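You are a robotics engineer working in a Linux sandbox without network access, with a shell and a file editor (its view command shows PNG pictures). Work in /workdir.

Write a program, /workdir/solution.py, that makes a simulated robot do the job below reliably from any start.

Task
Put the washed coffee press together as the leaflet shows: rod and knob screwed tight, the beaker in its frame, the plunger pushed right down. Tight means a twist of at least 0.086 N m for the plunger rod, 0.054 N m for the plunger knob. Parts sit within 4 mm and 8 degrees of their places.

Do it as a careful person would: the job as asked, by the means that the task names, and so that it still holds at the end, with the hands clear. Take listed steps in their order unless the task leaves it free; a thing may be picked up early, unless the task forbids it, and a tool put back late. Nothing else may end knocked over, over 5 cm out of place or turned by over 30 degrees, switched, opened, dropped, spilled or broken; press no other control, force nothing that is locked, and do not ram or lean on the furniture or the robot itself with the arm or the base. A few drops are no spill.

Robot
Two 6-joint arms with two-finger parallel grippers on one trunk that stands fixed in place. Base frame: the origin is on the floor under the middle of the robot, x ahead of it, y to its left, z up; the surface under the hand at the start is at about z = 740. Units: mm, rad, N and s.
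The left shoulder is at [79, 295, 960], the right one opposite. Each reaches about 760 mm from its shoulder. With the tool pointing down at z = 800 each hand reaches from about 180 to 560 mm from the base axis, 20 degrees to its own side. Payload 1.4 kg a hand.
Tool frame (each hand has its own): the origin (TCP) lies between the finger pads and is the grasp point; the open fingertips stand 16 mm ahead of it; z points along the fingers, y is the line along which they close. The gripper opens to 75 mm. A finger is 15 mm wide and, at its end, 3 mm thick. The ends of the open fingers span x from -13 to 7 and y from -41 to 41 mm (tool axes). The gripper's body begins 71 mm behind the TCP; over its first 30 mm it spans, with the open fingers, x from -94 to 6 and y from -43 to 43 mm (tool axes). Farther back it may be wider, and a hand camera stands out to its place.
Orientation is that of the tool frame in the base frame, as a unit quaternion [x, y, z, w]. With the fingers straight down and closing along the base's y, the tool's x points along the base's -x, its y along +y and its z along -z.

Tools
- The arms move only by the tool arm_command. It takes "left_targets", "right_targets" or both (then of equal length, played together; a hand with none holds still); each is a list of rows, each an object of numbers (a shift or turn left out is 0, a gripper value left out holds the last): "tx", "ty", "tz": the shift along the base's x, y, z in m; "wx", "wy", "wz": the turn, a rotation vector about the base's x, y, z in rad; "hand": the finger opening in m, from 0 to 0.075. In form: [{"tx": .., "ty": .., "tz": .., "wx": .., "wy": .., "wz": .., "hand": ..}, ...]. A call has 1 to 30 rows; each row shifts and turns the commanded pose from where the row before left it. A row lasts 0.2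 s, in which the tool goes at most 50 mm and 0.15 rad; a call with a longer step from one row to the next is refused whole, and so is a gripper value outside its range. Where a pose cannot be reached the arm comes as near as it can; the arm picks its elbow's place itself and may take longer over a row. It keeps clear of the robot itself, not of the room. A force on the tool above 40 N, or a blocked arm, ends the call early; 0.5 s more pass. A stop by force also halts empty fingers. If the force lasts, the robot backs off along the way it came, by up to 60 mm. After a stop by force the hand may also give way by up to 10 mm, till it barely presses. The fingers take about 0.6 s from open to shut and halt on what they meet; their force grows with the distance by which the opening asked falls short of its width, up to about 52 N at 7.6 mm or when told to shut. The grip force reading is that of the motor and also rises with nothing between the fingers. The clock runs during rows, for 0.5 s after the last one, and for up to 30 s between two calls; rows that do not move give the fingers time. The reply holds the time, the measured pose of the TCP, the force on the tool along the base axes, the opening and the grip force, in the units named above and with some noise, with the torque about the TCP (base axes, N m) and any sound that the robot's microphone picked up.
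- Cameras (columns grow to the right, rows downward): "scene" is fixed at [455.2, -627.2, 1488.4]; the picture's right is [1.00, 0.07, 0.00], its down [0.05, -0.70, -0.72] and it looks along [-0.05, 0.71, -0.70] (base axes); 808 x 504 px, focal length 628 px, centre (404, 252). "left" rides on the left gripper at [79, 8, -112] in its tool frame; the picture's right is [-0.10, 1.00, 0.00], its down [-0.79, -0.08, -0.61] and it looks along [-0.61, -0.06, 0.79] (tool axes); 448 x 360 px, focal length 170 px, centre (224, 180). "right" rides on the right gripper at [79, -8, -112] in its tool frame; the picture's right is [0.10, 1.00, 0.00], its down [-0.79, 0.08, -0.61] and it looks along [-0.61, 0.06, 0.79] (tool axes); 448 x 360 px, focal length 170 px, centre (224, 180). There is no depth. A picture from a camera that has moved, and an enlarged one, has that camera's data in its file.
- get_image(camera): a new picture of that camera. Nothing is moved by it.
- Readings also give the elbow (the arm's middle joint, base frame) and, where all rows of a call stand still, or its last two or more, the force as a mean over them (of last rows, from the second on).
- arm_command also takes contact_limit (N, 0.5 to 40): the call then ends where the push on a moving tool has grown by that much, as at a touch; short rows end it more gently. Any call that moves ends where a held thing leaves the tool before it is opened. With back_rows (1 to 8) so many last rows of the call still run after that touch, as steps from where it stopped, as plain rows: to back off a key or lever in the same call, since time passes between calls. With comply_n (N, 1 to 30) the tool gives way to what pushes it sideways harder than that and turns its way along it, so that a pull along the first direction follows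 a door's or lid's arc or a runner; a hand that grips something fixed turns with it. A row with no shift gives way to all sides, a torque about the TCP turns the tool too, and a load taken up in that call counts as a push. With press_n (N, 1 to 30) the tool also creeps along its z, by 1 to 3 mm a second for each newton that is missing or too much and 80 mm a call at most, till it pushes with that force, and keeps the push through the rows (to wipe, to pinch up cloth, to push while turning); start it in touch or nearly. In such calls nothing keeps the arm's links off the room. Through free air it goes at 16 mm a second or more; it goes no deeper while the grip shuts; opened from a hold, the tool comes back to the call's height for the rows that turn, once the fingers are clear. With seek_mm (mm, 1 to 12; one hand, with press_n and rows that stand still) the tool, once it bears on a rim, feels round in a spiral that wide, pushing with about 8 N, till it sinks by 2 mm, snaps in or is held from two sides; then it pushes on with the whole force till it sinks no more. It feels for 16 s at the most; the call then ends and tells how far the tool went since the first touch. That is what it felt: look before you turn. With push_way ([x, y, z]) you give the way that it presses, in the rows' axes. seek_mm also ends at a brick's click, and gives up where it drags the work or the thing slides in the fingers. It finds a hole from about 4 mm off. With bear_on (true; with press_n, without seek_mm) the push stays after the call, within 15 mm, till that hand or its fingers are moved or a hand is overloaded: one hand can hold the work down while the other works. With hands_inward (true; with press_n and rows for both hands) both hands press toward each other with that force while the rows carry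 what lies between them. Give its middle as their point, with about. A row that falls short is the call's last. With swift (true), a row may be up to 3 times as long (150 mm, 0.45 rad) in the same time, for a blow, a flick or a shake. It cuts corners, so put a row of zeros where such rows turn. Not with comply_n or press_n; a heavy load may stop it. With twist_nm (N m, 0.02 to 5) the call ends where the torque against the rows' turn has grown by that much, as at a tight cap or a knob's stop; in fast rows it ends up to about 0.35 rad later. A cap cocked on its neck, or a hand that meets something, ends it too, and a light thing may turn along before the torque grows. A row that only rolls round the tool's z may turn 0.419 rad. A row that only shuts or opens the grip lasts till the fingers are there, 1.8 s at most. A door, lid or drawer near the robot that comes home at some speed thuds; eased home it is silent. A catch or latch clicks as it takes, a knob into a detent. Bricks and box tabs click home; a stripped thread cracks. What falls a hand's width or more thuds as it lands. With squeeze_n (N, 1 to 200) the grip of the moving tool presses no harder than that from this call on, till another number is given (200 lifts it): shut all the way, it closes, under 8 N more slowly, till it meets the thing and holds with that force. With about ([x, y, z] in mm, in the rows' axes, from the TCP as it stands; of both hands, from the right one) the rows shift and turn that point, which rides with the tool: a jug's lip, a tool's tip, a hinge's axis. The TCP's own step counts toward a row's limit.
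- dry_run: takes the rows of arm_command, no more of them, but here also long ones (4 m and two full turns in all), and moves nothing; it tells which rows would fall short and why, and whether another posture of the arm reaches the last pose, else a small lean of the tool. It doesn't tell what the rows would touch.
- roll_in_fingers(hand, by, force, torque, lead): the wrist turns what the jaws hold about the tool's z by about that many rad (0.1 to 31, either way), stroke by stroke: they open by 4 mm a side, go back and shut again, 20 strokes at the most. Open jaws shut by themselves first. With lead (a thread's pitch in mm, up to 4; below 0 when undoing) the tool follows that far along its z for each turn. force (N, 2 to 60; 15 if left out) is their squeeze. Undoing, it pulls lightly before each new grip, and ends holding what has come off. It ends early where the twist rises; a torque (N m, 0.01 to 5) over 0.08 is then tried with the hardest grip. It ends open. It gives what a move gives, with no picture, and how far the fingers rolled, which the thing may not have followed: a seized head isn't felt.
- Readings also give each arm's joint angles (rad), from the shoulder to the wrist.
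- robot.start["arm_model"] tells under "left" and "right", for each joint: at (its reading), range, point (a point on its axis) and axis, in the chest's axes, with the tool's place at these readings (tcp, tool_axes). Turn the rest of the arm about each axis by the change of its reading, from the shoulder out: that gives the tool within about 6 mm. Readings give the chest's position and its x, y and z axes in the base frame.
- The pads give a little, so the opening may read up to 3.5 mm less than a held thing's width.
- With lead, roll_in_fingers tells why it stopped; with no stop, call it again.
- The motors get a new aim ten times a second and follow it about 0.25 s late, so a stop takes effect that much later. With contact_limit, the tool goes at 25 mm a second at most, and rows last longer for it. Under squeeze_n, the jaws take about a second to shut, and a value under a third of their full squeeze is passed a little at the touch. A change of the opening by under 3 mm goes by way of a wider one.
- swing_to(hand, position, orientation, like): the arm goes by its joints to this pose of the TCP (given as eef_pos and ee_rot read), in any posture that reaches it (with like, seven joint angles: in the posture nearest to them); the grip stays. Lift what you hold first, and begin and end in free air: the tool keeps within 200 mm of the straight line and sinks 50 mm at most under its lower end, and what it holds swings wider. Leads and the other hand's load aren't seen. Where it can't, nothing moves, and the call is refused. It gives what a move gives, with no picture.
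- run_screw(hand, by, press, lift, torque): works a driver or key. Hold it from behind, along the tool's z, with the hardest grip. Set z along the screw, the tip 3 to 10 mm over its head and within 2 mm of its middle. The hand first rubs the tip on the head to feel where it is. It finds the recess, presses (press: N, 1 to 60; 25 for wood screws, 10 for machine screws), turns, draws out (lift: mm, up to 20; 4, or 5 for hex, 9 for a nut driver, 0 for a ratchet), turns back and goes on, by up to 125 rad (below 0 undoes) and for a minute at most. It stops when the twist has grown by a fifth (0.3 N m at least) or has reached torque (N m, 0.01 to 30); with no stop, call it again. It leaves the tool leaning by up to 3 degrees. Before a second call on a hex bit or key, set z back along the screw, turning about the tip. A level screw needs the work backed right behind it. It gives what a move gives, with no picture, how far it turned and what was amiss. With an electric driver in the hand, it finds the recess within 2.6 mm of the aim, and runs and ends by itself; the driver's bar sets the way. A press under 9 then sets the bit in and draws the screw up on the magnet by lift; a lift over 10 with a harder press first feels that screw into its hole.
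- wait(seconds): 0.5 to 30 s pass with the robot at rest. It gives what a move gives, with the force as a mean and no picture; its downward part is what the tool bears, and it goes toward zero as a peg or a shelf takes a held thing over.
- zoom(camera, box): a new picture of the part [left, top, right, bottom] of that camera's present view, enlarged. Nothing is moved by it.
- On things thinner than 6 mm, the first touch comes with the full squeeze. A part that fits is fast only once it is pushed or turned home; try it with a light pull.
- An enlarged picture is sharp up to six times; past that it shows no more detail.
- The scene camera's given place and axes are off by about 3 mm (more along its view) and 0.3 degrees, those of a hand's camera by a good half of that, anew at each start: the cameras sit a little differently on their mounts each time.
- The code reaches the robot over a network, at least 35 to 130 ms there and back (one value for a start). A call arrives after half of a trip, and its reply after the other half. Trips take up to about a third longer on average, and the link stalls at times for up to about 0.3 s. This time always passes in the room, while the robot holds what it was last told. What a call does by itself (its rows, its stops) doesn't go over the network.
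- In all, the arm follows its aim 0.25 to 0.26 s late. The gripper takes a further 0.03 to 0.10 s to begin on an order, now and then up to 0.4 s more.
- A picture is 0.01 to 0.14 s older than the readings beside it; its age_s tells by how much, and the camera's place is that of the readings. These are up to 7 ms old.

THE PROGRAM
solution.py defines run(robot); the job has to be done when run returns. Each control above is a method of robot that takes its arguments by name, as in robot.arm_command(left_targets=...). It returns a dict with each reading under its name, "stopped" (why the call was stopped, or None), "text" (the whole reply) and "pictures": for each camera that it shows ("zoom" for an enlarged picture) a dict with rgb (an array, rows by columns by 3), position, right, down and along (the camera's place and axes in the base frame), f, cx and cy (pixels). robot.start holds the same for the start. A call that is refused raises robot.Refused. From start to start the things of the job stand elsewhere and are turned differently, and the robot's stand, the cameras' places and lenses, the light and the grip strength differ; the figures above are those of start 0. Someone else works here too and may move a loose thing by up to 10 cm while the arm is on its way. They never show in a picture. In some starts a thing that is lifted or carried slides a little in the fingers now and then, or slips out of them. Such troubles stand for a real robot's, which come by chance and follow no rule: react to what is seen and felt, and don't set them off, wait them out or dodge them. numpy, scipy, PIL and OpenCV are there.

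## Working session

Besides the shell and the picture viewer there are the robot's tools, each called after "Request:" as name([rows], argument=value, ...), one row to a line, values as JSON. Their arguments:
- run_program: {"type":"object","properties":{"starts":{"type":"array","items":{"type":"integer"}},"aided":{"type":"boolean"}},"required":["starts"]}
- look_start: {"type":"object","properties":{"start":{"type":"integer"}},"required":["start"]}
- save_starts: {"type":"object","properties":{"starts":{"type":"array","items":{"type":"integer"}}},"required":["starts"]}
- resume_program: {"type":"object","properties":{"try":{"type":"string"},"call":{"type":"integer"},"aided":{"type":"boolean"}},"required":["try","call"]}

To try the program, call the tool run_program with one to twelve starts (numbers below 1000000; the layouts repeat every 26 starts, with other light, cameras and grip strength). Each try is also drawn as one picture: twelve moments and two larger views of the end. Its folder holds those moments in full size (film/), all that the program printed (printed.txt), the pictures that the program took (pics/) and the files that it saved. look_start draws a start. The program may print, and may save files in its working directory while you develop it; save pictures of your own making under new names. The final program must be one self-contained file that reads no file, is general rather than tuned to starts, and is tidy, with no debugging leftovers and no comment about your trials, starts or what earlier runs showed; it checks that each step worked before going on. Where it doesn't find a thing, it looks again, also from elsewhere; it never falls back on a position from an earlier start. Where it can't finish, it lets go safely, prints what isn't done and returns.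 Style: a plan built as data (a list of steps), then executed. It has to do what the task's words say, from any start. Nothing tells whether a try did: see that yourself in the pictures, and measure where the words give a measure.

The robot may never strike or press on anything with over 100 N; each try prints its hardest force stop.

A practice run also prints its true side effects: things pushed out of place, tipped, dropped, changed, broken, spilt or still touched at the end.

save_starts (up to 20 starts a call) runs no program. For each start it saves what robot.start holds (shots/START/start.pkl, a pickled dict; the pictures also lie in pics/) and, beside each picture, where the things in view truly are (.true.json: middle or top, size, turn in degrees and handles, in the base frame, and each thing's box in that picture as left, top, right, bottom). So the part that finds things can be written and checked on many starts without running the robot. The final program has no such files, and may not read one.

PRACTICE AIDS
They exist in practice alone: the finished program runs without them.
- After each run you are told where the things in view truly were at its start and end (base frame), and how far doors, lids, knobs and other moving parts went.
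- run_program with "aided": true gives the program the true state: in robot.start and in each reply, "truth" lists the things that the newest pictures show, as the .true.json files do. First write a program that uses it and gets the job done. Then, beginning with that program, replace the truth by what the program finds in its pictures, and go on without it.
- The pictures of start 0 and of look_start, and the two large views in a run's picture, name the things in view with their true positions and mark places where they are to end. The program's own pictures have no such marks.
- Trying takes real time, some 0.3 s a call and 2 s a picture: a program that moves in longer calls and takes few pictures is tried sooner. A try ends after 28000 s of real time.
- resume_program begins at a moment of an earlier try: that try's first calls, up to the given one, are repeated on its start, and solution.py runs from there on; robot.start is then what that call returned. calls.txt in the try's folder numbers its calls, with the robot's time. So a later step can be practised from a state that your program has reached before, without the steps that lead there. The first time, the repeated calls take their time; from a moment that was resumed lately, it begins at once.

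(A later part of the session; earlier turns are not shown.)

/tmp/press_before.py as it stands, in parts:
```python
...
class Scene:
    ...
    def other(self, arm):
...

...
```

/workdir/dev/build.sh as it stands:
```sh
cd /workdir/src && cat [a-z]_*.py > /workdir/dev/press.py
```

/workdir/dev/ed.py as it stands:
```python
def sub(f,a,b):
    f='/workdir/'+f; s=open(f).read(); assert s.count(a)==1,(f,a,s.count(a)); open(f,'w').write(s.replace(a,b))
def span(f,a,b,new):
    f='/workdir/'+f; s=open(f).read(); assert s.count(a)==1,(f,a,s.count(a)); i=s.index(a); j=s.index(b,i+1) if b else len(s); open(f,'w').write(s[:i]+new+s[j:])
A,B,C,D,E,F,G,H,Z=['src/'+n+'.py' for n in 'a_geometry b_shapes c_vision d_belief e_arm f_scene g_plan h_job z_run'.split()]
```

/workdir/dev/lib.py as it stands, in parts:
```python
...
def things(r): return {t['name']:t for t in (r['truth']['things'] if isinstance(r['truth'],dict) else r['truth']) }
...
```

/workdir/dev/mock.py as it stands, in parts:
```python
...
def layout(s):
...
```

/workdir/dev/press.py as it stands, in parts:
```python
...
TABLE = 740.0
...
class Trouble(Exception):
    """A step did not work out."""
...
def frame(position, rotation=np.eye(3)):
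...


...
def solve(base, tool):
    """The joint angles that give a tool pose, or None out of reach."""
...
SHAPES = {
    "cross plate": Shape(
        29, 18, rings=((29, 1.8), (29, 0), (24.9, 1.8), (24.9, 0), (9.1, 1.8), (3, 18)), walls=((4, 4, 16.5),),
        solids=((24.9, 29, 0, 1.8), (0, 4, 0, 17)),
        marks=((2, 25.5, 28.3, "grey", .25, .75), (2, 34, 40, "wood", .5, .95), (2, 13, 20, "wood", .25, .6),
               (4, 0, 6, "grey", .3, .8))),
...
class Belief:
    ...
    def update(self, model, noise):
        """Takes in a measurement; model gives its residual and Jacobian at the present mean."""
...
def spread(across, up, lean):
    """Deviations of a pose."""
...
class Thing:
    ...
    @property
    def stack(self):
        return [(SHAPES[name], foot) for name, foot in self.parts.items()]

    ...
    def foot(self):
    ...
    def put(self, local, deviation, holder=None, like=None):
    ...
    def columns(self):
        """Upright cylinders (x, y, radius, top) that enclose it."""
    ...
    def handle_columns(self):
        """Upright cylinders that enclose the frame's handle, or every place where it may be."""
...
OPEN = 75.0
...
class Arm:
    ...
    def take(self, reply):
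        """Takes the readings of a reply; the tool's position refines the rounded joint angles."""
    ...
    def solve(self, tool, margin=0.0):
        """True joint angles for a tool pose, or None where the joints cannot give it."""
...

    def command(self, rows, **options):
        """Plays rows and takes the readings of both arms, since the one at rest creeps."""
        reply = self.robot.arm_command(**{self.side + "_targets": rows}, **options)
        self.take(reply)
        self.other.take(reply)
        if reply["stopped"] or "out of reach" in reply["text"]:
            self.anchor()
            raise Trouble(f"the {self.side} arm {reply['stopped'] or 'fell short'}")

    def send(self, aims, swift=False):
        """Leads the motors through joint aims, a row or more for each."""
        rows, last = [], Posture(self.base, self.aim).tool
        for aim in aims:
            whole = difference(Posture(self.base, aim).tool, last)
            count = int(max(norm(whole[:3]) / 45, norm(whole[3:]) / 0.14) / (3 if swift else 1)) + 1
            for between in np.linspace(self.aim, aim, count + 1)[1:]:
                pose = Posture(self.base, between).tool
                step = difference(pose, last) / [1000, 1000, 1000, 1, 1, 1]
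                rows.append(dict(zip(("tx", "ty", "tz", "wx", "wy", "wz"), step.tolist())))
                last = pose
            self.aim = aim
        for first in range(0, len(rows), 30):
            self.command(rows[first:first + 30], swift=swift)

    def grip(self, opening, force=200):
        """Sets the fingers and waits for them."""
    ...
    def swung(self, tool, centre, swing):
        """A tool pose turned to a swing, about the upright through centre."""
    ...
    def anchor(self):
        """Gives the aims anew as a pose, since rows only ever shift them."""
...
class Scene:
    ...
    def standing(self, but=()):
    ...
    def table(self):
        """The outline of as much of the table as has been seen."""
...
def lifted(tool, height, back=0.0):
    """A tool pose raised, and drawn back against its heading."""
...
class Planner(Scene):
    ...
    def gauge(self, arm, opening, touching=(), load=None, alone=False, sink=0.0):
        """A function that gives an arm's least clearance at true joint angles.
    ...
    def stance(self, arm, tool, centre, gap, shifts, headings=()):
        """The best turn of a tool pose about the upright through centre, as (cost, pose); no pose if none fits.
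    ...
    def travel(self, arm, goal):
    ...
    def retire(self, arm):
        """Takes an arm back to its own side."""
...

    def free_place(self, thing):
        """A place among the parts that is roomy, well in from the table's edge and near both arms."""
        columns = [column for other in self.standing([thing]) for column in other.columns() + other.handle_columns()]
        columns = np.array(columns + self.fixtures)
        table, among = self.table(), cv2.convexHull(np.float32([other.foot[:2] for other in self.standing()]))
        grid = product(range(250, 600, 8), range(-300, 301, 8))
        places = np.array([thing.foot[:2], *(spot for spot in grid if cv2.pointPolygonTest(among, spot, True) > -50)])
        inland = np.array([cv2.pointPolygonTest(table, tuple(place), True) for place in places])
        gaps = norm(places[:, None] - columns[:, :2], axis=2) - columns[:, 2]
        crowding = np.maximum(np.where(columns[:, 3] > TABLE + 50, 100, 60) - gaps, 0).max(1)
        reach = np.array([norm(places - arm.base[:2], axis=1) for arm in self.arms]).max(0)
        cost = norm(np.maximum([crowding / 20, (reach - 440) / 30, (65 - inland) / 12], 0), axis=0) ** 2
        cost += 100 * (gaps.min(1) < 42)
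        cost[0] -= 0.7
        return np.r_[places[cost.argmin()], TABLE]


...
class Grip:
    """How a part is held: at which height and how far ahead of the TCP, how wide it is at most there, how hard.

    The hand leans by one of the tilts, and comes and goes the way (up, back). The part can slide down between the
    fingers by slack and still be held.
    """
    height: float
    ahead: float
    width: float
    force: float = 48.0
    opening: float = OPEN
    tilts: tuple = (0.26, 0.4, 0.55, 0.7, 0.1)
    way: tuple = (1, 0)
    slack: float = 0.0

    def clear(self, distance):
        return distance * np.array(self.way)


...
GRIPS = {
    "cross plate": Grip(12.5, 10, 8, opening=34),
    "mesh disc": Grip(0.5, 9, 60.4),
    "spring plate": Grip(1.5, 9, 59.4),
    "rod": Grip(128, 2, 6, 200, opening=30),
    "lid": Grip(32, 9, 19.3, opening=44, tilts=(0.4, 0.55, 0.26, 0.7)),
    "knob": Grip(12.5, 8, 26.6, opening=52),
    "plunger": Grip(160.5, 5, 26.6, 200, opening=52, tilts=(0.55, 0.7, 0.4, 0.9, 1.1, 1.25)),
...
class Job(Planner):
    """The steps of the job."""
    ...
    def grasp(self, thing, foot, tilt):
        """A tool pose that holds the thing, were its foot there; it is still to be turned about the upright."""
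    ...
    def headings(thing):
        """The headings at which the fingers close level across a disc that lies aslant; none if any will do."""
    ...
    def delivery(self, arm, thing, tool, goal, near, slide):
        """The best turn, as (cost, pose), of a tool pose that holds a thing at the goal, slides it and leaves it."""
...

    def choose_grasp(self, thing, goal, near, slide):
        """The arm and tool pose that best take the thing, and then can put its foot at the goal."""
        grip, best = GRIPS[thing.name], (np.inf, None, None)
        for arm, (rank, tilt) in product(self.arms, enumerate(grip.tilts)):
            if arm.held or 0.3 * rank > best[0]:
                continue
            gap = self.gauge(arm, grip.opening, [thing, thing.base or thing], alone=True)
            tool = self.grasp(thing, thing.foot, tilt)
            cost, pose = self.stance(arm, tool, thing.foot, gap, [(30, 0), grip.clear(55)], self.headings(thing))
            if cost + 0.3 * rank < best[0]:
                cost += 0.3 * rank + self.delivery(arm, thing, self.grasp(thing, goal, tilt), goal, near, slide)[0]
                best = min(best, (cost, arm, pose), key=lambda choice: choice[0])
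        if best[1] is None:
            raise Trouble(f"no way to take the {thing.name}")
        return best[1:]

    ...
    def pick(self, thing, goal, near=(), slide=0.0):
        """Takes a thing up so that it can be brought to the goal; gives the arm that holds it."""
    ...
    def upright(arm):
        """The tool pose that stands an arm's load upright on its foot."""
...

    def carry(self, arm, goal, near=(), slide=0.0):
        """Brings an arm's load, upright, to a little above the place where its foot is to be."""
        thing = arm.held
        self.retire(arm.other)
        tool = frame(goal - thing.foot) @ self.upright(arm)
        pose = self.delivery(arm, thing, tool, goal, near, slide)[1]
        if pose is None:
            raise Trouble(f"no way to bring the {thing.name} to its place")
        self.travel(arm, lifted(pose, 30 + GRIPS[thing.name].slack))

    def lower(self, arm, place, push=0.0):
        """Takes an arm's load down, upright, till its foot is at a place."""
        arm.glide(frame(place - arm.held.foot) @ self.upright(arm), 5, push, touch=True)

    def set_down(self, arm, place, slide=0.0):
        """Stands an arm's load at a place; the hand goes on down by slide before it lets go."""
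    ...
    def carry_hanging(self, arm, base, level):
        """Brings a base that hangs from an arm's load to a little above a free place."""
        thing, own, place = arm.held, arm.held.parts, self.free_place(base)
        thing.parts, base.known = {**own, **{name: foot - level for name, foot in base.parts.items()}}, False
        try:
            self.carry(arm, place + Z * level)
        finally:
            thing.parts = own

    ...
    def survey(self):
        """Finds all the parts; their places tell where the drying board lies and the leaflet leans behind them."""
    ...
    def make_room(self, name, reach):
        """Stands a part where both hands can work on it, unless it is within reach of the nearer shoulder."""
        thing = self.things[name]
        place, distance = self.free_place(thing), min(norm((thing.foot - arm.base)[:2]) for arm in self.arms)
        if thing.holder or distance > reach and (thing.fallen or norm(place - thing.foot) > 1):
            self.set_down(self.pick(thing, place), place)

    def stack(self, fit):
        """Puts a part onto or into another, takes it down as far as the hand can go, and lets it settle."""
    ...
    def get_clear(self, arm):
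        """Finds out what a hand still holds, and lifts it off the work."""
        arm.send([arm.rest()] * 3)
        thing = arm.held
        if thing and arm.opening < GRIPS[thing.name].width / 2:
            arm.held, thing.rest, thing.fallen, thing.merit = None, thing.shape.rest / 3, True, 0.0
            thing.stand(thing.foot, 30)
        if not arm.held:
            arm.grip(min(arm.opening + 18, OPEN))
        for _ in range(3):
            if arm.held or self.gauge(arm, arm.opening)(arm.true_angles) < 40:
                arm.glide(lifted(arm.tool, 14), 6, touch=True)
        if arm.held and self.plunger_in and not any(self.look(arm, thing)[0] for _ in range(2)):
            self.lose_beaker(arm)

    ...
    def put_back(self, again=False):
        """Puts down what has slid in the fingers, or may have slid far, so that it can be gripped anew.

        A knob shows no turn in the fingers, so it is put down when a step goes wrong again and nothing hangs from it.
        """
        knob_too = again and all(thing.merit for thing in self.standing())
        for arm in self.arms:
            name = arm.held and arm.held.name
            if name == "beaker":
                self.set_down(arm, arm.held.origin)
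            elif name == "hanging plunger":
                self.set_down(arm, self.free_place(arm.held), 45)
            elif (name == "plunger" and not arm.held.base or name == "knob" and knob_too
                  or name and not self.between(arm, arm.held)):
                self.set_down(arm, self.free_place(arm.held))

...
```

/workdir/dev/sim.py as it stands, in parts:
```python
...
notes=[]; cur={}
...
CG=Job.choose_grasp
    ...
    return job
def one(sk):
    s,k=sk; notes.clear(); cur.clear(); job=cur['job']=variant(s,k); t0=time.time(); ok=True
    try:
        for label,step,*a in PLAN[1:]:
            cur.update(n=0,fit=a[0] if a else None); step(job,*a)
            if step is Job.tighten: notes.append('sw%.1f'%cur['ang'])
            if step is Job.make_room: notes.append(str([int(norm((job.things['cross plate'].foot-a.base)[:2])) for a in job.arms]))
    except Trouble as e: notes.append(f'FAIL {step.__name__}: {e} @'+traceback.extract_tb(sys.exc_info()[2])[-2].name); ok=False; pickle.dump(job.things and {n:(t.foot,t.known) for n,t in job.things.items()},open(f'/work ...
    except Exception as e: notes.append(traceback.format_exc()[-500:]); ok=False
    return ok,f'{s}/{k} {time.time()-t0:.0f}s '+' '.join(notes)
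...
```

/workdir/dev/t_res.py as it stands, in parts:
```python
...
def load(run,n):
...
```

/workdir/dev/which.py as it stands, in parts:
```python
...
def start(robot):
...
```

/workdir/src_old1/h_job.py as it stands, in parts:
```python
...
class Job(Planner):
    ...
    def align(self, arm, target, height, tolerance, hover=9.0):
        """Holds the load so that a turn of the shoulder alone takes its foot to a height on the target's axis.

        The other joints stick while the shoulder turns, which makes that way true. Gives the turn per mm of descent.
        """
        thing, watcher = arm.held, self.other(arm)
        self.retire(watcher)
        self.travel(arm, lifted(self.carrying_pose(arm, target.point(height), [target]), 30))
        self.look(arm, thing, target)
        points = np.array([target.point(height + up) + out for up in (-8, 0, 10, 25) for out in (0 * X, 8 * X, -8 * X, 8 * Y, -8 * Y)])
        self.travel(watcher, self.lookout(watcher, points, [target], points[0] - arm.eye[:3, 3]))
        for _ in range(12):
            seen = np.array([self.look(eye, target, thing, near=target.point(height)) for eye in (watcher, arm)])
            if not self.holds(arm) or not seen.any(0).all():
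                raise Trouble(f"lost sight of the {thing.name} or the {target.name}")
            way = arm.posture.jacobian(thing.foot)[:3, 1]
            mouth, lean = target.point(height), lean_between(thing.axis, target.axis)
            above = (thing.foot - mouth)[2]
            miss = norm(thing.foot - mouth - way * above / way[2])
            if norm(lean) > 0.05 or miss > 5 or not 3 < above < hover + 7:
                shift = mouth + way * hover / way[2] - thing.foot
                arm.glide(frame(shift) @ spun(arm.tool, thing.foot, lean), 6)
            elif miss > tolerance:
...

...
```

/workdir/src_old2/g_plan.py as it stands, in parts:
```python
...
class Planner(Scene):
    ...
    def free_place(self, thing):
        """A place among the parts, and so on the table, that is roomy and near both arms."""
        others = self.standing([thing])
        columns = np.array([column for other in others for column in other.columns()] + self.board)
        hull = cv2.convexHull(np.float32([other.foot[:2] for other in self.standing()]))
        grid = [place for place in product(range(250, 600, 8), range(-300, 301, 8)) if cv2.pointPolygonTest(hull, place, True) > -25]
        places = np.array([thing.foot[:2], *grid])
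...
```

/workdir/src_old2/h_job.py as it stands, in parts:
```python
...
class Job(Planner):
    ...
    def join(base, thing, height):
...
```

```bash
cd /workdir; cat dev/t_res.py; cat dev/harness.py; ls runs/054_start230/*.pkl | head -30
```

```text
import sys,glob,pickle; sys.path.insert(0,'/workdir/dev')
from press import *
np.set_printoptions(precision=2,suppress=True,linewidth=200)
def load(run,n):
    job,side,pic=pickle.load(open(sorted(glob.glob(f'/workdir/runs/{run}*'))[-1]+f'/s{n:04d}.pkl','rb')); arm=job.arms[side=='right']
    for n,t in job.things.items(): t.shape=SHAPES[n]
    return job,arm,View(pic,arm.eye,arm.tone)
if __name__=='__main__':
  for a in sys.argv[2:]:
    run,n=a.split(':'); job,arm,v=load(run,int(n)); t=job.things[sys.argv[1]]
    cov,ac=job.doubt(arm,t); f=v.fit(t.stack,t.pose,4*cov+np.diag(spread(.5,.5,.005)**2),3,job.cover(t))
    R=np.kron(np.eye(2),v.pose[:3,:3].T); k=np.array([1,1,1,57,57,57])
    print(a,arm.side,'q%.2f'%f.quality,'res',R@difference(f.pose,t.pose)*k,'sd fit',np.sqrt(np.diag(R@f.covariance@R.T))*k,'sd prior',np.sqrt(np.diag(R@cov@R.T))*k,'dist %.0f'%norm(t.foot-v.eye))
"""Development wrapper: logs, overlays, checkpoints."""
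import sys,pickle,os,traceback,time
import numpy as np,cv2
import press as P
np.set_printoptions(precision=1,suppress=True,linewidth=200)
class Rec:
    def __init__(s,robot): s.r=robot; s.n=0; s.start=robot.start; s.Refused=robot.Refused; s.last=None; s.truth={}; s.clock=0
    def __getattr__(s,name):
        if name.startswith('__'): raise AttributeError(name)
        def f(**k):
            s.n+=1; r=getattr(s.r,name)(**k); s.last=r; s.clock=r.get('clock',s.clock)
            if r.get('truth'): s.truth.update({t['name']:t for t in r['truth']})
            if r.get('stopped'): log('STOP',r['stopped'])
            for l in r['text'].split('\n'):
                if any(w in l for w in('sound','heard','short','thud','click','crack','slid')): log('  TEXT',l[:200])
            return r
        return f
rec=None; views=[]
def log(*a): print(f'[{rec.n if rec else 0}]',*a,file=open('log.txt','a'))
def wrap(cls,name,after=None,before=None):
    f=getattr(cls,name)
    def g(s,*a,**k):
        if before: before(s,*a,**k)
        r=f(s,*a,**k)
        if after: after(r,s,*a,**k)
        return r
    setattr(cls,name,g)
fits=[]
wrap(P.View,'fit',lambda r,s,*a:fits.append((s,r)))
def draw(view,fit,col):
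    if fit is None: return
    for u,w in zip(view.project(fit.points),fit.weights): cv2.circle(view.over,tuple(np.round(u*4).astype(int).tolist()),3,col if w>.4 else (255,0,0),-1,cv2.LINE_AA,2)
def flush():
    while views:
        v=views.pop(); cv2.imwrite(f'v{v.n:04d}.jpg',v.over[...,::-1],[1,92])
def snapped(v,s,arm,box):
    flush(); v.n=rec.n; v.over=v.rgb.copy(); cv2.putText(v.over,f'{rec.n} {arm.side[0]}',(3,14),0,.5,(255,255,0)); views.append(v); cv2.imwrite(f'r{v.n:04d}.png',v.rgb[...,::-1])
    if DUMP:
        robot=s.robot; s.robot=None
        attach(s,None)
        pickle.dump((s,arm.side,dict(rgb=v.rgb,f=v.focal,cx=v.centre[0]+.5,cy=v.centre[1]+.5)),open(f's{v.n:04d}.pkl','wb')); attach(s,robot)
wrap(P.Scene,'snap',snapped); DUMP=True
sur=[0]
wrap(P.Belief,'surprise',lambda r,*a:sur.__setitem__(0,r))
pre={}
def tracked(ok,s,arm,view,t,*a):
    f=max([f for v,f in fits if f],key=lambda f:f.quality,default=None); draw(view,f,(0,255,0) if ok else (0,160,255))
    if not ok or VERBOSE: log(f'   {arm.side[0]} {t.name[:6]}',('ok' if ok else 'NO'),f'q{f.quality:.2f} n{len(f.points)} s{sur[0]:.1f}' if f else '-',f'sd{pre["sd"]:.1f}',t.foot-pre['p'] if ok else '')
def pretrack(s,arm,view,t,*a): fits.clear(); sur[0]=-1; pre.update(p=t.foot,sd=s.doubt(arm,t)[1])
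wrap(P.Scene,'track',tracked,pretrack); VERBOSE=True
def spotted(r,s,arm,view,things,roam=0):
    if things: log('   spot',arm.side[0],[(t.name[:6],*t.foot[:2].round().astype(int).tolist(),round(float(t.merit),1)) for t in r])
wrap(P.Scene,'spot',spotted)
def attach(job,robot):
    job.robot=robot
    for a in job.arms: a.robot=robot
    job.mishaps=(P.Trouble,robot.Refused,np.linalg.LinAlgError) if robot else None
def save(job,i):
    robot=job.robot; attach(job,None); pickle.dump((job,i,rec.n),open(f'step{i}.pkl','wb')); attach(job,robot)
def run(robot,resume=None,stop=99,extra=None):
    global rec
    rec=Rec(robot); first=0
    if resume: job,first,rec.n=pickle.load(open(resume,'rb')); attach(job,rec)
    else: job=P.Job(rec)
    if isinstance(first,str): first=99
    try:
        for i,(_,step,*args) in list(enumerate(P.PLAN))[first:stop]:
            save(job,i); log('STEP',i,_,'t',rec.clock,time.strftime('%H:%M:%S')); why=job.attempt(step,args)
            if why: log('GIVE UP',why); print(f'[{rec.n}] step {i}',why); job.give_up(); flush(); return
        save(job,min(stop,len(P.PLAN))); log('END',rec.clock,time.strftime('%H:%M:%S'))
        if extra: extra(job)
    except Exception as e: log('FAIL',traceback.format_exc()); print(f'[{rec.n}]',repr(e))
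    flush()
runs/054_start230/s0004.pkl
runs/054_start230/s0005.pkl
runs/054_start230/s0009.pkl
runs/054_start230/s0010.pkl
runs/054_start230/s0014.pkl
runs/054_start230/s0015.pkl
runs/054_start230/s0019.pkl
runs/054_start230/s0020.pkl
runs/054_start230/s0024.pkl
runs/054_start230/s0025.pkl
runs/054_start230/s0029.pkl
runs/054_start230/s0030.pkl
runs/054_start230/s0034.pkl
runs/054_start230/s0035.pkl
runs/054_start230/s0039.pkl
runs/054_start230/s0040.pkl
runs/054_start230/s0044.pkl
runs/054_start230/s0045.pkl
runs/054_start230/s0049.pkl
runs/054_start230/s0050.pkl
runs/054_start230/s0054.pkl
runs/054_start230/s0055.pkl
runs/054_start230/s0059.pkl
runs/054_start230/s0060.pkl
runs/054_start230/s0064.pkl
runs/054_start230/s0066.pkl
runs/054_start230/s0078.pkl
runs/054_start230/s0083.pkl
runs/054_start230/s0088.pkl
runs/054_start230/s0090.pkl
```

```bash
cd /workdir/dev; cat > t_far.py <<'E'
from t_res import *
job,i,n=pickle.load(open('/workdir/runs/054_start230/step9.pkl','rb'))
for n,t in job.things.items(): t.shape=SHAPES[n]; print(n,t.known,t.foot,t.merit,t.handle)
t=job.things['beaker']; place=job.free_place(t); print('place',place); grip=GRIPS['beaker']
print(np.array(job.fixtures)[-3:])
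for arm in job.arms:
  for tilt in (1.1,1.18,1.22,1.26,1.34):
    gap=job.gauge(arm,grip.opening,[t,t],alone=True); tool=job.grasp(t,t.foot,tilt)
    c,p=job.stance(arm,tool,t.foot,gap,[(30,0),grip.clear(55)])
    d=job.delivery(arm,t,job.grasp(t,place,tilt),place,(),0)[0]
    q=arm.solve(arm.swung(tool,t.foot,0),0.05)
    print(arm.side,tilt,c,d,q, q is not None and gap(q))
E
python3 t_far.py
```

```text
cross plate True [362.88 -43.43 740.01] 3.9308018926226764 None
mesh disc False [360.35 -22.94 742.36] 4.972255436778774 None
spring plate False [358.52 -20.57 743.13] 9.420242699903525 None
rod False [352.57 -33.68 746.65] 10.157512083649637 None
lid False [352.72 -32.72 751.5 ] 8.344403912793275 None
knob False [362.97 -43.56 886.64] 2.9310359801900296 None
frame True [524.59 -83.21 739.75] 13.781362613123301 [-0.16 -0.99  0.  ]
beaker True [ 636.63 -315.08  739.98] 2.835467200388157 None
place [442. -12. 740.]
[[ 2391.63 -1431.52  2000.     830.  ]
 [ 2433.81 -1458.37  2000.     920.  ]
 [ 2475.99 -1485.22  2000.    1010.  ]]
left 1.1 inf 1.4413302666553767 None False
left 1.18 inf 2.6584157002827844 None False
left 1.22 inf 2.6088745951019234 None False
left 1.26 inf inf None False
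left 1.34 inf inf None False
right 1.1 0.5233481785842269 inf [-0.03  0.76  1.87 -0.59  0.    0.  ] 22.929285877066903
right 1.18 0.5461345624048809 inf [-0.03  0.78  1.93 -0.75  0.    0.  ] 21.972606800709514
right 1.22 0.759635572185022 inf [-0.03  0.8   1.95 -0.83  0.    0.  ] 15.797048531420387
right 1.26 1.2403651634635893 inf [-0.03  0.82  1.97 -0.91  0.    0.  ] 9.674570322897011
right 1.34 inf inf [-0.03  0.86  2.01 -1.06  0.    0.  ] -2.372067861694063
```

```bash
cd /workdir; grep -h 'out of reach' runs/0[345]*/log.txt | cut -c1-420 | head; grep -c 'out of reach' runs/0[345]*/log.txt | grep -v ':0'; cd dev; python3 - <<'E'
from t_res import *
job,arm,v=load('054_start226',579)
print(arm.angles, arm.aim, arm.true_angles)
job,arm,v=load('054_start226',591)
print(arm.angles, arm.aim, arm.true_angles)
import pickle
s=pickle.load(open('/workdir/shots/0/start.pkl','rb'))
m=s['arm_model']['right']; print([j['range'] for j in (m['joints'] if 'joints' in m else [])] or m.keys())
E
sed -n 580,585p ../runs/054_start226/calls.txt | cut -c1-250
```

```text
[765]   TEXT right hand out of reach, approached as far as the arm can: row 4 (row 4: the arm would meet the robot's body; short by 4.0 mm and 0.0 rad)
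[327]   TEXT left hand out of reach, approached as far as the arm can: row 5 (row 5: the arm would meet the robot's body; short by 19.0 mm and 0.035 rad)
[335]   TEXT left hand out of reach, approached as far as the arm can: row 2 (row 2: joint 4 at its end (1 is at the shoulder); short by 19.0 mm and 0.017 rad)
[338]   TEXT left hand out of reach, approached as far as the arm can: row 1 (row 1: joint 4 at its end (1 is at the shoulder); short by 31.0 mm and 0.052 rad)
[340]   TEXT left hand out of reach, approached as far as the arm can: row 2 (row 2: joint 4 at its end (1 is at the shoulder); short by 34.0 mm and 0.035 rad)
[347]   TEXT left hand out of reach, approached as far as the arm can: row 2 (row 2: the arm would meet the robot's body; short by 18.0 mm and 0.017 rad)
[350]   TEXT left hand out of reach, approached as far as the arm can: row 1 (row 1: joint 4 at its end (1 is at the shoulder); short by 43.0 mm and 0.07 rad)
[352]   TEXT left hand out of reach, approached as far as the arm can: row 2 (row 2: joint 4 at its end (1 is at the shoulder); short by 34.0 mm and 0.017 rad)
[359]   TEXT left hand out of reach, approached as far as the arm can: row 1 (row 1: the arm would meet the robot's body; short by 7.0 mm and 0.017 rad)
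[362]   TEXT left hand out of reach, approached as far as the arm can: row 1 (row 1: joint 4 at its end (1 is at the shoulder); short by 44.0 mm and 0.052 rad)
runs/032_start5/log.txt:1
runs/033_start2/log.txt:10
runs/035_start82/log.txt:20
runs/041_start109/log.txt:1
runs/041_start111/log.txt:2
runs/054_start226/log.txt:1
[ 0.05  0.95  1.14  0.47 -1.1  -0.9 ] [ 0.05  0.94  1.13  0.46 -1.12 -0.91] [ 0.05  0.95  1.14  0.43 -1.09 -0.87]
[ 0.05  0.88  1.23  0.3  -1.11 -0.9 ] [ 0.05  0.88  1.23  0.3  -1.12 -0.91] [ 0.05  0.87  1.24  0.26 -1.11 -0.87]
dict_keys(['at', 'range', 'point', 'axis', 'slides', 'tcp', 'tool_axes'])
580 962.0 s arm_command
581 963.6 s arm_command
582 964.4 s arm_command
583 966.3 s arm_command
584 967.1 s swing_to
585 968.3 s arm_command
```

```bash
cd /workdir/dev; python3 - <<'E'
from ed import *
span(E,'    def command(self','    def send(self','''    def command(self, rows, **options):
        """Plays rows and takes the readings of both arms, since the one at rest creeps."""
        short = False
        for first in range(0, len(rows), 30):
            reply = self.robot.arm_command(**{self.side + "_targets": rows[first:first + 30]}, **options)
            self.take(reply)
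            self.other.take(reply)
            short |= "out of reach" in reply["text"]
            if reply["stopped"]:
                self.anchor()
                raise Trouble(f"the {self.side} arm {reply['stopped']}")
        if short:
            self.anchor()

''')
sub(E,'''        for first in range(0, len(rows), 30):
            self.command(rows[first:first + 30], swift=swift)
''','''        self.command(rows, swift=swift)
''')
sub(G,'''    def free_place(self, thing):
        """A place among the parts that is roomy, well in from the table's edge and near both arms."""''',
'''    def free_places(self, thing):
        """Places among the parts that are roomy, well in from the table's edge and near both arms, the best first."""''')
sub(G,'''        return np.r_[places[cost.argmin()], TABLE]
''','''        for _ in range(12):
            place = places[cost.argmin()]
            yield np.r_[place, TABLE]
            cost[norm(places - place, axis=1) < 35] = np.inf
''')
span(H,'    def carry(self, arm, goal','    def lower(self','''    def arrival(self, arm, goal, near=(), slide=0.0):
        """The best tool pose that holds an arm's load upright with its foot at the goal."""
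        thing = arm.held
        pose = self.delivery(arm, thing, frame(goal - thing.foot) @ self.upright(arm), goal, near, slide)[1]
        if pose is None:
            raise Trouble(f"no way to bring the {thing.name} to its place")
        return pose

    def free_place(self, thing, rise=0.0, slide=0.0):
        """The best free place where a thing stands already or to which it can be brought, by rise above the table."""
        for place in self.free_places(thing):
            with suppress(Trouble):
                if thing.holder:
                    self.arrival(thing.holder, place + Z * rise, slide=slide)
                elif thing.fallen or norm(place - thing.foot) > 1:
                    self.choose_grasp(thing, place)
                return place + Z * rise
        if thing.holder:
            raise Trouble(f"no place to put the {thing.name} down")
        return thing.foot

    def carry(self, arm, goal, near=(), slide=0.0):
        """Brings an arm's load, upright, to a little above the place where its foot is to be."""
        self.retire(arm.other)
        self.travel(arm, lifted(self.arrival(arm, goal, near, slide), 30 + GRIPS[arm.held.name].slack))

''')
sub(H,'def choose_grasp(self, thing, goal, near, slide):','def choose_grasp(self, thing, goal, near=(), slide=0.0):')
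sub(H,'thing, own, place = arm.held, arm.held.parts, self.free_place(base)','thing, own = arm.held, arm.held.parts')
sub(H,'self.carry(arm, place + Z * level)','self.carry(arm, self.free_place(thing, level))')
sub(H,'self.set_down(arm, self.free_place(arm.held), 45)','self.set_down(arm, self.free_place(arm.held, slide=45), 45)')
span(H,'        place, distance = self.free_place(thing), min(','    def stack(self','''        if thing.holder or min(norm((thing.foot - arm.base)[:2]) for arm in self.arms) > reach:
            place = self.free_place(thing)
            if thing.holder or thing.fallen or norm(place - thing.foot) > 1:
                self.set_down(self.pick(thing, place), place)

''')
sub(H,'if thing and arm.opening < GRIPS[thing.name].width / 2:','if thing and not GRIPS[thing.name].width / 2 < arm.opening < min(GRIPS[thing.name].width + 8, OPEN - 1):')
sub('dev/t_far.py','place=job.free_place(t);','import time; t0=time.time(); place=job.free_place(t); print(time.time()-t0,list(job.free_places(t)));')
E
sh build.sh; awk 'length>120' press.py; python3 t_far.py | grep -A1 array; timeout 550 python3 sim.py '[0,1,2,3]' 'range(13)'; ls ../shots
```

```text
0.47816944122314453 [array([442., -12., 740.]), array([442., -52., 740.]), array([ 378., -124.,  740.]), array([434., -92., 740.]), array([ 418., -124.,  740.]), array([ 418., -164.,  740.]), array([ 450., -140.,  740.]), array([ 450., -180.,  740.]), array([ 466., -212.,  740.]), array([ 506., -212.,  740.]), array([ 570., -148.,  740.]), array([ 554., -188.,  740.])]
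place [ 378. -124.  740.]
9/3 FAIL seat_beaker: no way to take the beaker @cg
51 of 52
0
1
10
11
12
2
3
4
5
6
7
8
9
```

Request:
save_starts(starts=[13,14,15,16,17,18,19,20,21,22,23,24])

```text
shots/13: start.pkl, pics/000_scene.true.json, pics/000_right.true.json, pics/000_left.true.json
shots/14: start.pkl, pics/000_scene.true.json, pics/000_right.true.json, pics/000_left.true.json
shots/15: start.pkl, pics/000_scene.true.json, pics/000_right.true.json, pics/000_left.true.json
shots/16: start.pkl, pics/000_scene.true.json, pics/000_right.true.json, pics/000_left.true.json
shots/17: start.pkl, pics/000_scene.true.json, pics/000_right.true.json, pics/000_left.true.json
shots/18: start.pkl, pics/000_scene.true.json, pics/000_right.true.json, pics/000_left.true.json
shots/19: start.pkl, pics/000_scene.true.json, pics/000_right.true.json, pics/000_left.true.json
shots/20: start.pkl, pics/000_scene.true.json, pics/000_right.true.json, pics/000_left.true.json
shots/21: start.pkl, pics/000_scene.true.json, pics/000_right.true.json, pics/000_left.true.json
shots/22: start.pkl, pics/000_scene.true.json, pics/000_right.true.json, pics/000_left.true.json
shots/23: start.pkl, pics/000_scene.true.json, pics/000_right.true.json, pics/000_left.true.json
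shots/24: start.pkl, pics/000_scene.true.json, pics/000_right.true.json, pics/000_left.true.json
```

```bash
cd /workdir/dev; nproc; python3 - <<'E'
from mock import *
for s in range(25):
    th=layout(s); miss=[n for n in ('cross plate','mesh disc','spring plate','press lid','glass beaker','press frame','plunger rod','plunger knob') if n not in th]
    if miss: print(s,miss)
E
time timeout 560 python3 sim.py '[0,2,4,6,8,10,12,14,16,18]' 'range(13,25)'
```

```text
2
18/2 FAIL start_thread: no way to take the rod @cg
24/2 FAIL start_thread: no way to take the knob @cg
18/4 FAIL start_thread: no way to take the rod @cg
15/8 FAIL seat_beaker: no way to take the beaker @cg
16/12 FAIL start_thread: no way to take the rod @cg
18/12 FAIL start_thread: no way to take the rod @cg
23/14 FAIL start_thread: no way to take the knob @cg
16/16 FAIL start_thread: no way to take the rod @cg
24/16 FAIL start_thread: no way to take the knob @cg
16/18 FAIL start_thread: no way to take the rod @cg
110 of 120
real	3m39.166s
user	7m10.869s
sys	0m0.187s
```

```bash
cd /workdir/dev; cat > t_why.py <<'E'
import sim,sys
from sim import *
def why(s,t,goal,near=(),slide=0.):
    try: return CG(s,t,goal,near,slide)
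    except Trouble:
        if not near: raise
        grip=GRIPS[t.name]; print('  ',t.name,t.foot[:2].round(),'goal',goal.round(),{n[:2]:o.foot[:2].round().astype(int).tolist() for n,o in s.things.items() if o.known and o is not t})
        for arm in s.arms:
            out=[]
            for tilt in sorted(set(grip.tilts+((0.85,1.0,1.15) if t.name!='beaker' else (1.05,1.1,1.3)))):
                gap=s.gauge(arm,grip.opening,[t,t.base or t],alone=True); tool=s.grasp(t,t.foot,tilt)
                c=s.stance(arm,tool,t.foot,gap,[(30,0),grip.clear(55)],s.headings(t))[0]
                c0=s.stance(arm,tool,t.foot,lambda a:99,[(30,0),grip.clear(55)],s.headings(t))[0]
                d=s.delivery(arm,t,s.grasp(t,goal,tilt),goal,near,slide)[0]
                out.append(f'{tilt}:{c:.1f}({c0:.1f})/{d:.1f}')
            print('    ',arm.side[0],' '.join(out))
        raise
Job.choose_grasp=why
for a in sys.argv[1:]:
    print(a); one(tuple(map(int,a.split('/'))))
E
python3 t_why.py 18/2 18/4 16/12 16/18 24/2 23/14 24/16 15/8 9/3
```

```text
18/2
   rod [634.  59.] goal [419.   2. 758.] {'cr': [419, 2], 'li': [413, -221], 'kn': [378, -326], 'fr': [604, -160], 'be': [537, -293]}
     l 0.1:inf(inf)/inf 0.26:inf(inf)/0.3 0.4:inf(inf)/0.1 0.55:inf(inf)/0.1 0.7:inf(inf)/0.1 0.85:0.5(0.3)/0.1 1.0:0.3(0.1)/0.1 1.15:0.2(0.1)/0.1
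     r 0.1:inf(inf)/inf 0.26:inf(inf)/0.3 0.4:inf(inf)/0.1 0.55:inf(inf)/0.1 0.7:inf(inf)/0.1 0.85:inf(inf)/0.1 1.0:1.5(1.4)/0.1 1.15:0.3(0.1)/0.1
18/4
   rod [649.  62.] goal [419.   2. 758.] {'cr': [419, 2], 'li': [428, -218], 'kn': [406, -313], 'fr': [599, -123], 'be': [552, -290]}
     l 0.1:inf(inf)/inf 0.26:inf(inf)/0.3 0.4:inf(inf)/0.1 0.55:inf(inf)/0.1 0.7:inf(inf)/0.1 0.85:1.0(0.9)/0.1 1.0:0.3(0.1)/0.1 1.15:0.2(0.1)/0.1
     r 0.1:inf(inf)/inf 0.26:inf(inf)/0.3 0.4:inf(inf)/0.1 0.55:inf(inf)/0.1 0.7:inf(inf)/0.1 0.85:inf(inf)/0.1 1.0:inf(inf)/0.1 1.15:0.5(0.4)/0.1
16/12
   rod [639.  69.] goal [420. -46. 758.] {'cr': [420, -46], 'li': [461, -233], 'kn': [411, -321], 'fr': [646, -174], 'be': [488, -371]}
     l 0.1:inf(inf)/inf 0.26:inf(inf)/3.2 0.4:inf(inf)/0.2 0.55:inf(inf)/0.1 0.7:inf(inf)/0.1 0.85:0.5(0.3)/0.1 1.0:0.3(0.1)/0.1 1.15:0.2(0.1)/0.1
     r 0.1:inf(inf)/0.9 0.26:inf(inf)/0.1 0.4:inf(inf)/0.1 0.55:inf(inf)/0.1 0.7:inf(inf)/0.1 0.85:inf(inf)/0.1 1.0:2.9(2.8)/0.1 1.15:0.4(0.3)/0.1
16/18
   rod [641.  88.] goal [428. -30. 758.] {'cr': [428, -30], 'li': [449, -182], 'kn': [413, -302], 'fr': [649, -121], 'be': [490, -352]}
     l 0.1:inf(inf)/inf 0.26:inf(inf)/2.3 0.4:inf(inf)/0.1 0.55:inf(inf)/0.1 0.7:inf(inf)/0.1 0.85:0.4(0.2)/0.1 1.0:0.3(0.1)/0.1 1.15:0.2(0.1)/0.1
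     r 0.1:inf(inf)/inf 0.26:inf(inf)/0.1 0.4:inf(inf)/0.1 0.55:inf(inf)/0.1 0.7:inf(inf)/0.1 0.85:inf(inf)/0.1 1.0:inf(inf)/0.1 1.15:0.9(0.7)/0.1
24/2
   knob [320. -64.] goal [366. -66. 895.] {'cr': [366, -66], 'fr': [404, 47], 'be': [590, -108]}
     l 0.1:inf(0.1)/inf 0.26:inf(0.1)/1.8 0.4:inf(0.1)/0.2 0.55:inf(0.1)/0.2 0.7:inf(0.1)/0.2 0.85:inf(0.1)/0.2 1.0:inf(0.1)/0.2 1.15:inf(0.2)/0.2
     r 0.1:inf(0.1)/0.2 0.26:inf(0.1)/0.1 0.4:inf(0.1)/0.1 0.55:inf(0.1)/0.2 0.7:inf(0.1)/0.2 0.85:inf(0.1)/0.2 1.0:inf(0.2)/0.2 1.15:inf(0.9)/0.3
23/14
   knob [495.  26.] goal [413.  42. 895.] {'cr': [413, 42], 'fr': [598, 39], 'be': [518, -200]}
     l 0.1:inf(3.4)/inf 0.26:inf(0.5)/0.1 0.4:inf(0.1)/0.1 0.55:inf(0.1)/0.2 0.7:inf(0.1)/0.2 0.85:inf(0.1)/0.2 1.0:inf(0.1)/0.2 1.15:inf(0.1)/0.2
     r 0.1:inf(inf)/inf 0.26:inf(inf)/inf 0.4:inf(0.3)/0.4 0.55:inf(0.1)/0.2 0.7:inf(0.1)/0.2 0.85:inf(0.1)/0.2 1.0:inf(0.1)/0.2 1.15:inf(0.1)/0.2
24/16
   knob [346.  -1.] goal [319. -51. 895.] {'cr': [319, -51], 'fr': [406, 64], 'be': [603, -166]}
     l 0.1:inf(0.1)/inf 0.26:inf(0.1)/0.1 0.4:inf(0.1)/0.1 0.55:inf(0.1)/0.2 0.7:inf(0.1)/0.2 0.85:inf(0.1)/0.2 1.0:inf(0.1)/0.2 1.15:inf(0.4)/0.3
     r 0.1:inf(0.1)/0.2 0.26:inf(0.1)/0.1 0.4:inf(0.1)/0.2 0.55:inf(0.1)/0.2 0.7:inf(0.1)/0.2 0.85:inf(0.1)/0.3 1.0:inf(0.1)/0.4 1.15:inf(0.4)/0.6
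15/8
   beaker [ 586. -304.] goal [ 383. -260.  813.] {'fr': [383, -260]}
     l 1.05:inf(inf)/inf 1.1:inf(inf)/inf 1.18:inf(inf)/inf 1.22:inf(inf)/inf 1.26:inf(inf)/inf 1.3:inf(inf)/inf
     r 1.05:1.0(0.1)/inf 1.1:0.9(0.1)/inf 1.18:0.9(0.1)/inf 1.22:1.0(0.1)/inf 1.26:1.3(0.1)/inf 1.3:3.4(0.2)/inf
9/3
   beaker [281. 306.] goal [565. 287. 813.] {'fr': [565, 287]}
     l 1.05:inf(inf)/2.3 1.1:inf(inf)/2.7 1.18:inf(inf)/3.1 1.22:inf(inf)/3.2 1.26:inf(inf)/3.6 1.3:inf(inf)/inf
     r 1.05:1.4(0.1)/inf 1.1:0.7(0.1)/inf 1.18:0.7(0.1)/inf 1.22:0.8(0.1)/inf 1.26:1.2(0.1)/inf 1.3:3.3(0.1)/inf
```

```bash
cd /workdir/dev; python3 - <<'E'
from ed import *
sub(H,'tilts: tuple = (0.26, 0.4, 0.55, 0.7, 0.1)','tilts: tuple = (0.26, 0.4, 0.55, 0.7, 0.1, 0.85, 1.0)')
sub(H,'tilts=(0.4, 0.55, 0.26, 0.7))','tilts=(0.4, 0.55, 0.26, 0.7, 0.85))')
sub('dev/sim.py','''    if k:
        rng''','''    if k>=100:
        rng=np.random.default_rng(1000*s+k); T=job.things
        shift=np.r_[rng.uniform(-15,15),rng.uniform(-20,20),0]
        for t in T.values(): t.put(frame(t.foot+shift),spread(.3,.1,.003))
        job.survey(); cur['move']=rng.choice(['cross plate','lid','knob','beaker','beaker','frame','plunger']); cur['rng']=rng
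    elif k:
        rng''')
sub('dev/sim.py','def one(sk):','''PK=Job.pick
def pick(s,t,goal,near=(),slide=0.):
    m=cur.get('move'); T=s.things
    if m==t.name or m=='frame' and near and near[0].name==m:
        cur['move']=None; rng=cur['rng']; u=near[0] if m=='frame' else t; lo=min(o.foot[0] for o in T.values())-20
        cols=np.array([c for o in s.standing([u]) for c in o.columns()+o.handle_columns()]+s.fixtures); old=u.foot
        for _ in range(80):
            a=rng.uniform(0,7); p=old+rng.uniform(40,100)*np.array([np.cos(a),np.sin(a),0]); u.put(frame(p),spread(.3,.1,.003))
            mine=np.array(u.columns()+u.handle_columns())
            if lo<p[0]<670 and (norm(mine[:,None,:2]-cols[:,:2],axis=2)-mine[:,2:3]-cols[:,2]).min()>30: break
        else: u.put(frame(old),spread(.3,.1,.003))
        notes.append(f'MOVED {m} {u.foot[:2].round()}'); cur['moved']=notes[-1]
        if m=='frame': raise Again()
    return PK(s,t,goal,near,slide)
class Again(Exception): pass
Job.pick=pick
def one(sk):''')
sub('dev/sim.py','''cur.update(n=0,fit=a[0] if a else None); step(job,*a)''','''cur.update(n=0,fit=a[0] if a else None); b=a and isinstance(a[0],Fitting) and job.things[a[0].onto]; was=b and b.foot
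            try: step(job,*a)
            except Again: was=b.foot; step(job,*a)
            if b: b.put(frame(was),spread(.3,.1,.003))''')
sub('dev/sim.py',"""[-2].name); ok=False""","""[-2].name+' '+cur.get('moved','')); ok=False""")
E
sh build.sh; time timeout 570 python3 sim.py 'range(100,110)' 'range(25)'
```

```text
9/101 FAIL seat_beaker: no way to take the beaker @cg MOVED frame [ 506. -325.]
24/104 FAIL start_thread: no way to take the knob @cg 
13/105 FAIL start_thread: no way to take the knob @cg MOVED knob [ 485. -243.]
8/109 FAIL start_thread: no way to take the knob @cg 
15/109 FAIL seat_beaker: no way to take the beaker @cg MOVED frame [ 415. -291.]
245 of 250
real	7m58.891s
user	15m48.679s
sys	0m0.382s
```

```bash
cd /workdir/dev; sed -i 's/^        raise$/        pickle.dump((s.belief,s.things,s.fixtures),open("\/workdir\/tmp\/why.pkl","wb")) if 0 else None\n        if t.name=="knob":\n            for o in s.standing([t]): print("      ",o.name,np.round(o.columns()+o.handle_columns()).tolist())\n        raise/' t_why.py; python3 t_why.py 24/104 13/105 8/109 9/101 | cut -c1-260; grep -n -A14 'def columns' ../src/d_belief.py
```

```text
24/104
   knob [347.  -4.] goal [330. -60. 895.] {'cr': [330, -60], 'fr': [406, 62], 'be': [593, -93]}
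     l 0.1:inf(0.1)/inf 0.26:inf(0.1)/0.3 0.4:inf(0.1)/0.1 0.55:inf(0.1)/0.2 0.7:inf(0.1)/0.2 0.85:inf(0.1)/0.2 1.0:inf(0.1)/0.2 1.15:inf(0.3)/0.3
     r 0.1:inf(0.1)/0.2 0.26:inf(0.1)/0.1 0.4:inf(0.1)/0.1 0.55:inf(0.1)/0.2 0.7:inf(0.1)/0.2 0.85:inf(0.1)/0.3 1.0:inf(0.1)/0.3 1.15:inf(0.4)/0.5
       cross plate [[330.0, -60.0, 29.0, 758.0], [330.0, -60.0, 30.0, 743.0], [330.0, -60.0, 30.0, 747.0], [330.0, -60.0, 8.0, 895.0], [330.0, -60.0, 36.0, 790.0]]
       frame [[406.0, 62.0, 37.0, 813.0], [453.0, 50.0, 8.0, 839.0], [464.0, 46.0, 8.0, 847.0], [477.0, 43.0, 8.0, 841.0]]
       beaker [[593.0, -93.0, 33.0, 858.0]]
13/105
   knob [ 485. -243.] goal [370.  -4. 895.] {'cr': [370, -4], 'fr': [562, -188], 'be': [407, -283]}
     l 0.1:inf(inf)/inf 0.26:inf(inf)/0.1 0.4:inf(inf)/0.1 0.55:inf(inf)/0.2 0.7:inf(inf)/0.2 0.85:inf(inf)/0.2 1.0:inf(0.6)/0.2 1.15:inf(0.1)/0.2
     r 0.1:inf(0.1)/inf 0.26:inf(0.1)/0.1 0.4:inf(0.1)/0.1 0.55:inf(0.1)/0.2 0.7:inf(0.1)/0.2 0.85:inf(0.1)/0.2 1.0:inf(0.1)/0.2 1.15:inf(0.3)/0.2
       cross plate [[370.0, -4.0, 29.0, 758.0], [370.0, -4.0, 30.0, 743.0], [370.0, -4.0, 30.0, 747.0], [370.0, -4.0, 8.0, 895.0], [370.0, -4.0, 36.0, 790.0]]
       frame [[562.0, -188.0, 37.0, 813.0], [589.0, -148.0, 8.0, 839.0], [596.0, -139.0, 8.0, 847.0], [603.0, -128.0, 8.0, 841.0]]
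       beaker [[407.0, -283.0, 33.0, 858.0]]
8/109
   knob [488. -39.] goal [458.  12. 895.] {'cr': [458, 12], 'fr': [615, -80], 'be': [473, -182]}
     l 0.1:inf(inf)/inf 0.26:inf(inf)/inf 0.4:inf(0.3)/0.3 0.55:inf(0.1)/0.2 0.7:inf(0.1)/0.2 0.85:inf(0.1)/0.2 1.0:inf(0.1)/0.2 1.15:inf(0.1)/0.2
     r 0.1:inf(1.7)/inf 0.26:inf(0.2)/inf 0.4:inf(0.1)/0.9 0.55:inf(0.1)/0.2 0.7:inf(0.1)/0.2 0.85:inf(0.1)/0.2 1.0:inf(0.1)/0.2 1.15:inf(0.1)/0.2
       cross plate [[458.0, 12.0, 29.0, 758.0], [458.0, 12.0, 30.0, 743.0], [458.0, 12.0, 30.0, 747.0], [458.0, 12.0, 8.0, 895.0], [458.0, 12.0, 36.0, 790.0]]
       frame [[615.0, -80.0, 37.0, 813.0], [568.0, -74.0, 8.0, 839.0], [556.0, -72.0, 8.0, 847.0], [543.0, -70.0, 8.0, 841.0]]
       beaker [[473.0, -182.0, 33.0, 858.0]]
9/101
   beaker [ 301. -283.] goal [ 506. -325.  813.] {'fr': [506, -325]}
     l 1.05:0.9(0.1)/inf 1.1:0.7(0.1)/inf 1.18:0.7(0.1)/inf 1.22:0.8(0.1)/inf 1.26:1.2(0.1)/inf 1.3:3.3(0.1)/inf
     r 1.05:inf(inf)/2.4 1.1:inf(inf)/2.8 1.18:inf(inf)/3.1 1.22:inf(inf)/3.2 1.26:inf(inf)/inf 1.3:inf(inf)/inf
124:    def columns(self):
125-        """Upright cylinders (x, y, radius, top) that enclose it."""
126-        return [(*self.foot[:2], shape.radius, self.foot[2] + foot + shape.height) for shape, foot in self.stack]
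127-
128-    def handle_columns(self):
129-        """Upright cylinders that enclose the frame's handle, or every place where it may be."""
130-        if self.name != "frame":
131-            return []
132-        if self.handle is None:
133-            return [(*self.foot[:2], 84, self.foot[2] + 107)]
134-        return [(*(self.foot + self.handle * out)[:2], 8, self.foot[2] + top)
135-                for out, top in ((48, 99), (60, 107), (73, 101))]
136-
137-    def balls(self, pose=np.eye(4)):
138-        """Balls (x, y, z, radius) that roughly cover it in a pose."""
```

```bash
cd /workdir; for d in runs/0[345]*; do [ -f $d/log.txt ] && grep -m1 -E 'RELOCATE' $d/log.txt | cut -d' ' -f3-; done | sort | uniq -c; grep -l 'lost sight of the frame' runs/0[345]*/log.txt; grep -E 'lost sight|RELOC' runs/050_start22/log.txt | cut -c1-100;  grep -E "spot.*frame" runs/050_start22/log.txt | tail -3 | cut -c1-200; ls runs/045_start*/ -d | head -1 | xargs -I{} sh -c 'ls {} | grep -v -E "^[rsv][0-9]" | head'
```

```text
      1 beaker
      9 cross plate
      2 knob
     12 lid
      2 mesh disc
      2 plunger
      1 rod
      2 spring plate
runs/033_start2/log.txt
runs/034_start30/log.txt
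runs/034_start32/log.txt
runs/050_start22/log.txt
[83] RELOCATE mesh disc
[175] RELOCATE rod
[634] RELOCATE beaker
[657] TROUBLE lost sight of the frame ['seat_beaker', 'stack', 'insert', '<lambda>', 'dip', 'align',
[24]    spot l [('frame', 478, -83, 2.0)]
[671]    spot r [('frame', 523, -77, 0.9)]
[672]    spot r [('frame', 523, -77, 3.0)]
```

```bash
cd /workdir/dev; python3 - <<'E'
from ed import *
sub(H,'"knob": Grip(12.5, 8, 26.6, opening=52)','"knob": Grip(12.5, 8, 26.6, opening=45)')
sub(G,'''        columns = [column for other in self.standing([thing]) for column in other.columns() + other.handle_columns()]
        columns = np.array(columns + self.fixtures)
''','''        others = self.standing([thing])
        columns = [(x, y, max(radius, 30), top) for other in others for x, y, radius, top in other.columns()]
        columns = np.array(columns + [column for other in others for column in other.handle_columns()] + self.fixtures)
''')
sub('dev/sim.py',"'beaker','beaker','frame','plunger'","'beaker','beaker','knob','plunger'")
E
sh build.sh; awk 'length>120' press.py; time timeout 575 python3 sim.py '[0,*range(102,111)]' 'range(25)'
```

```text
13/105 FAIL start_thread: no way to take the knob @cg MOVED knob [ 485. -243.]
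249 of 250
real	8m17.956s
user	16m23.942s
sys	0m0.441s
```

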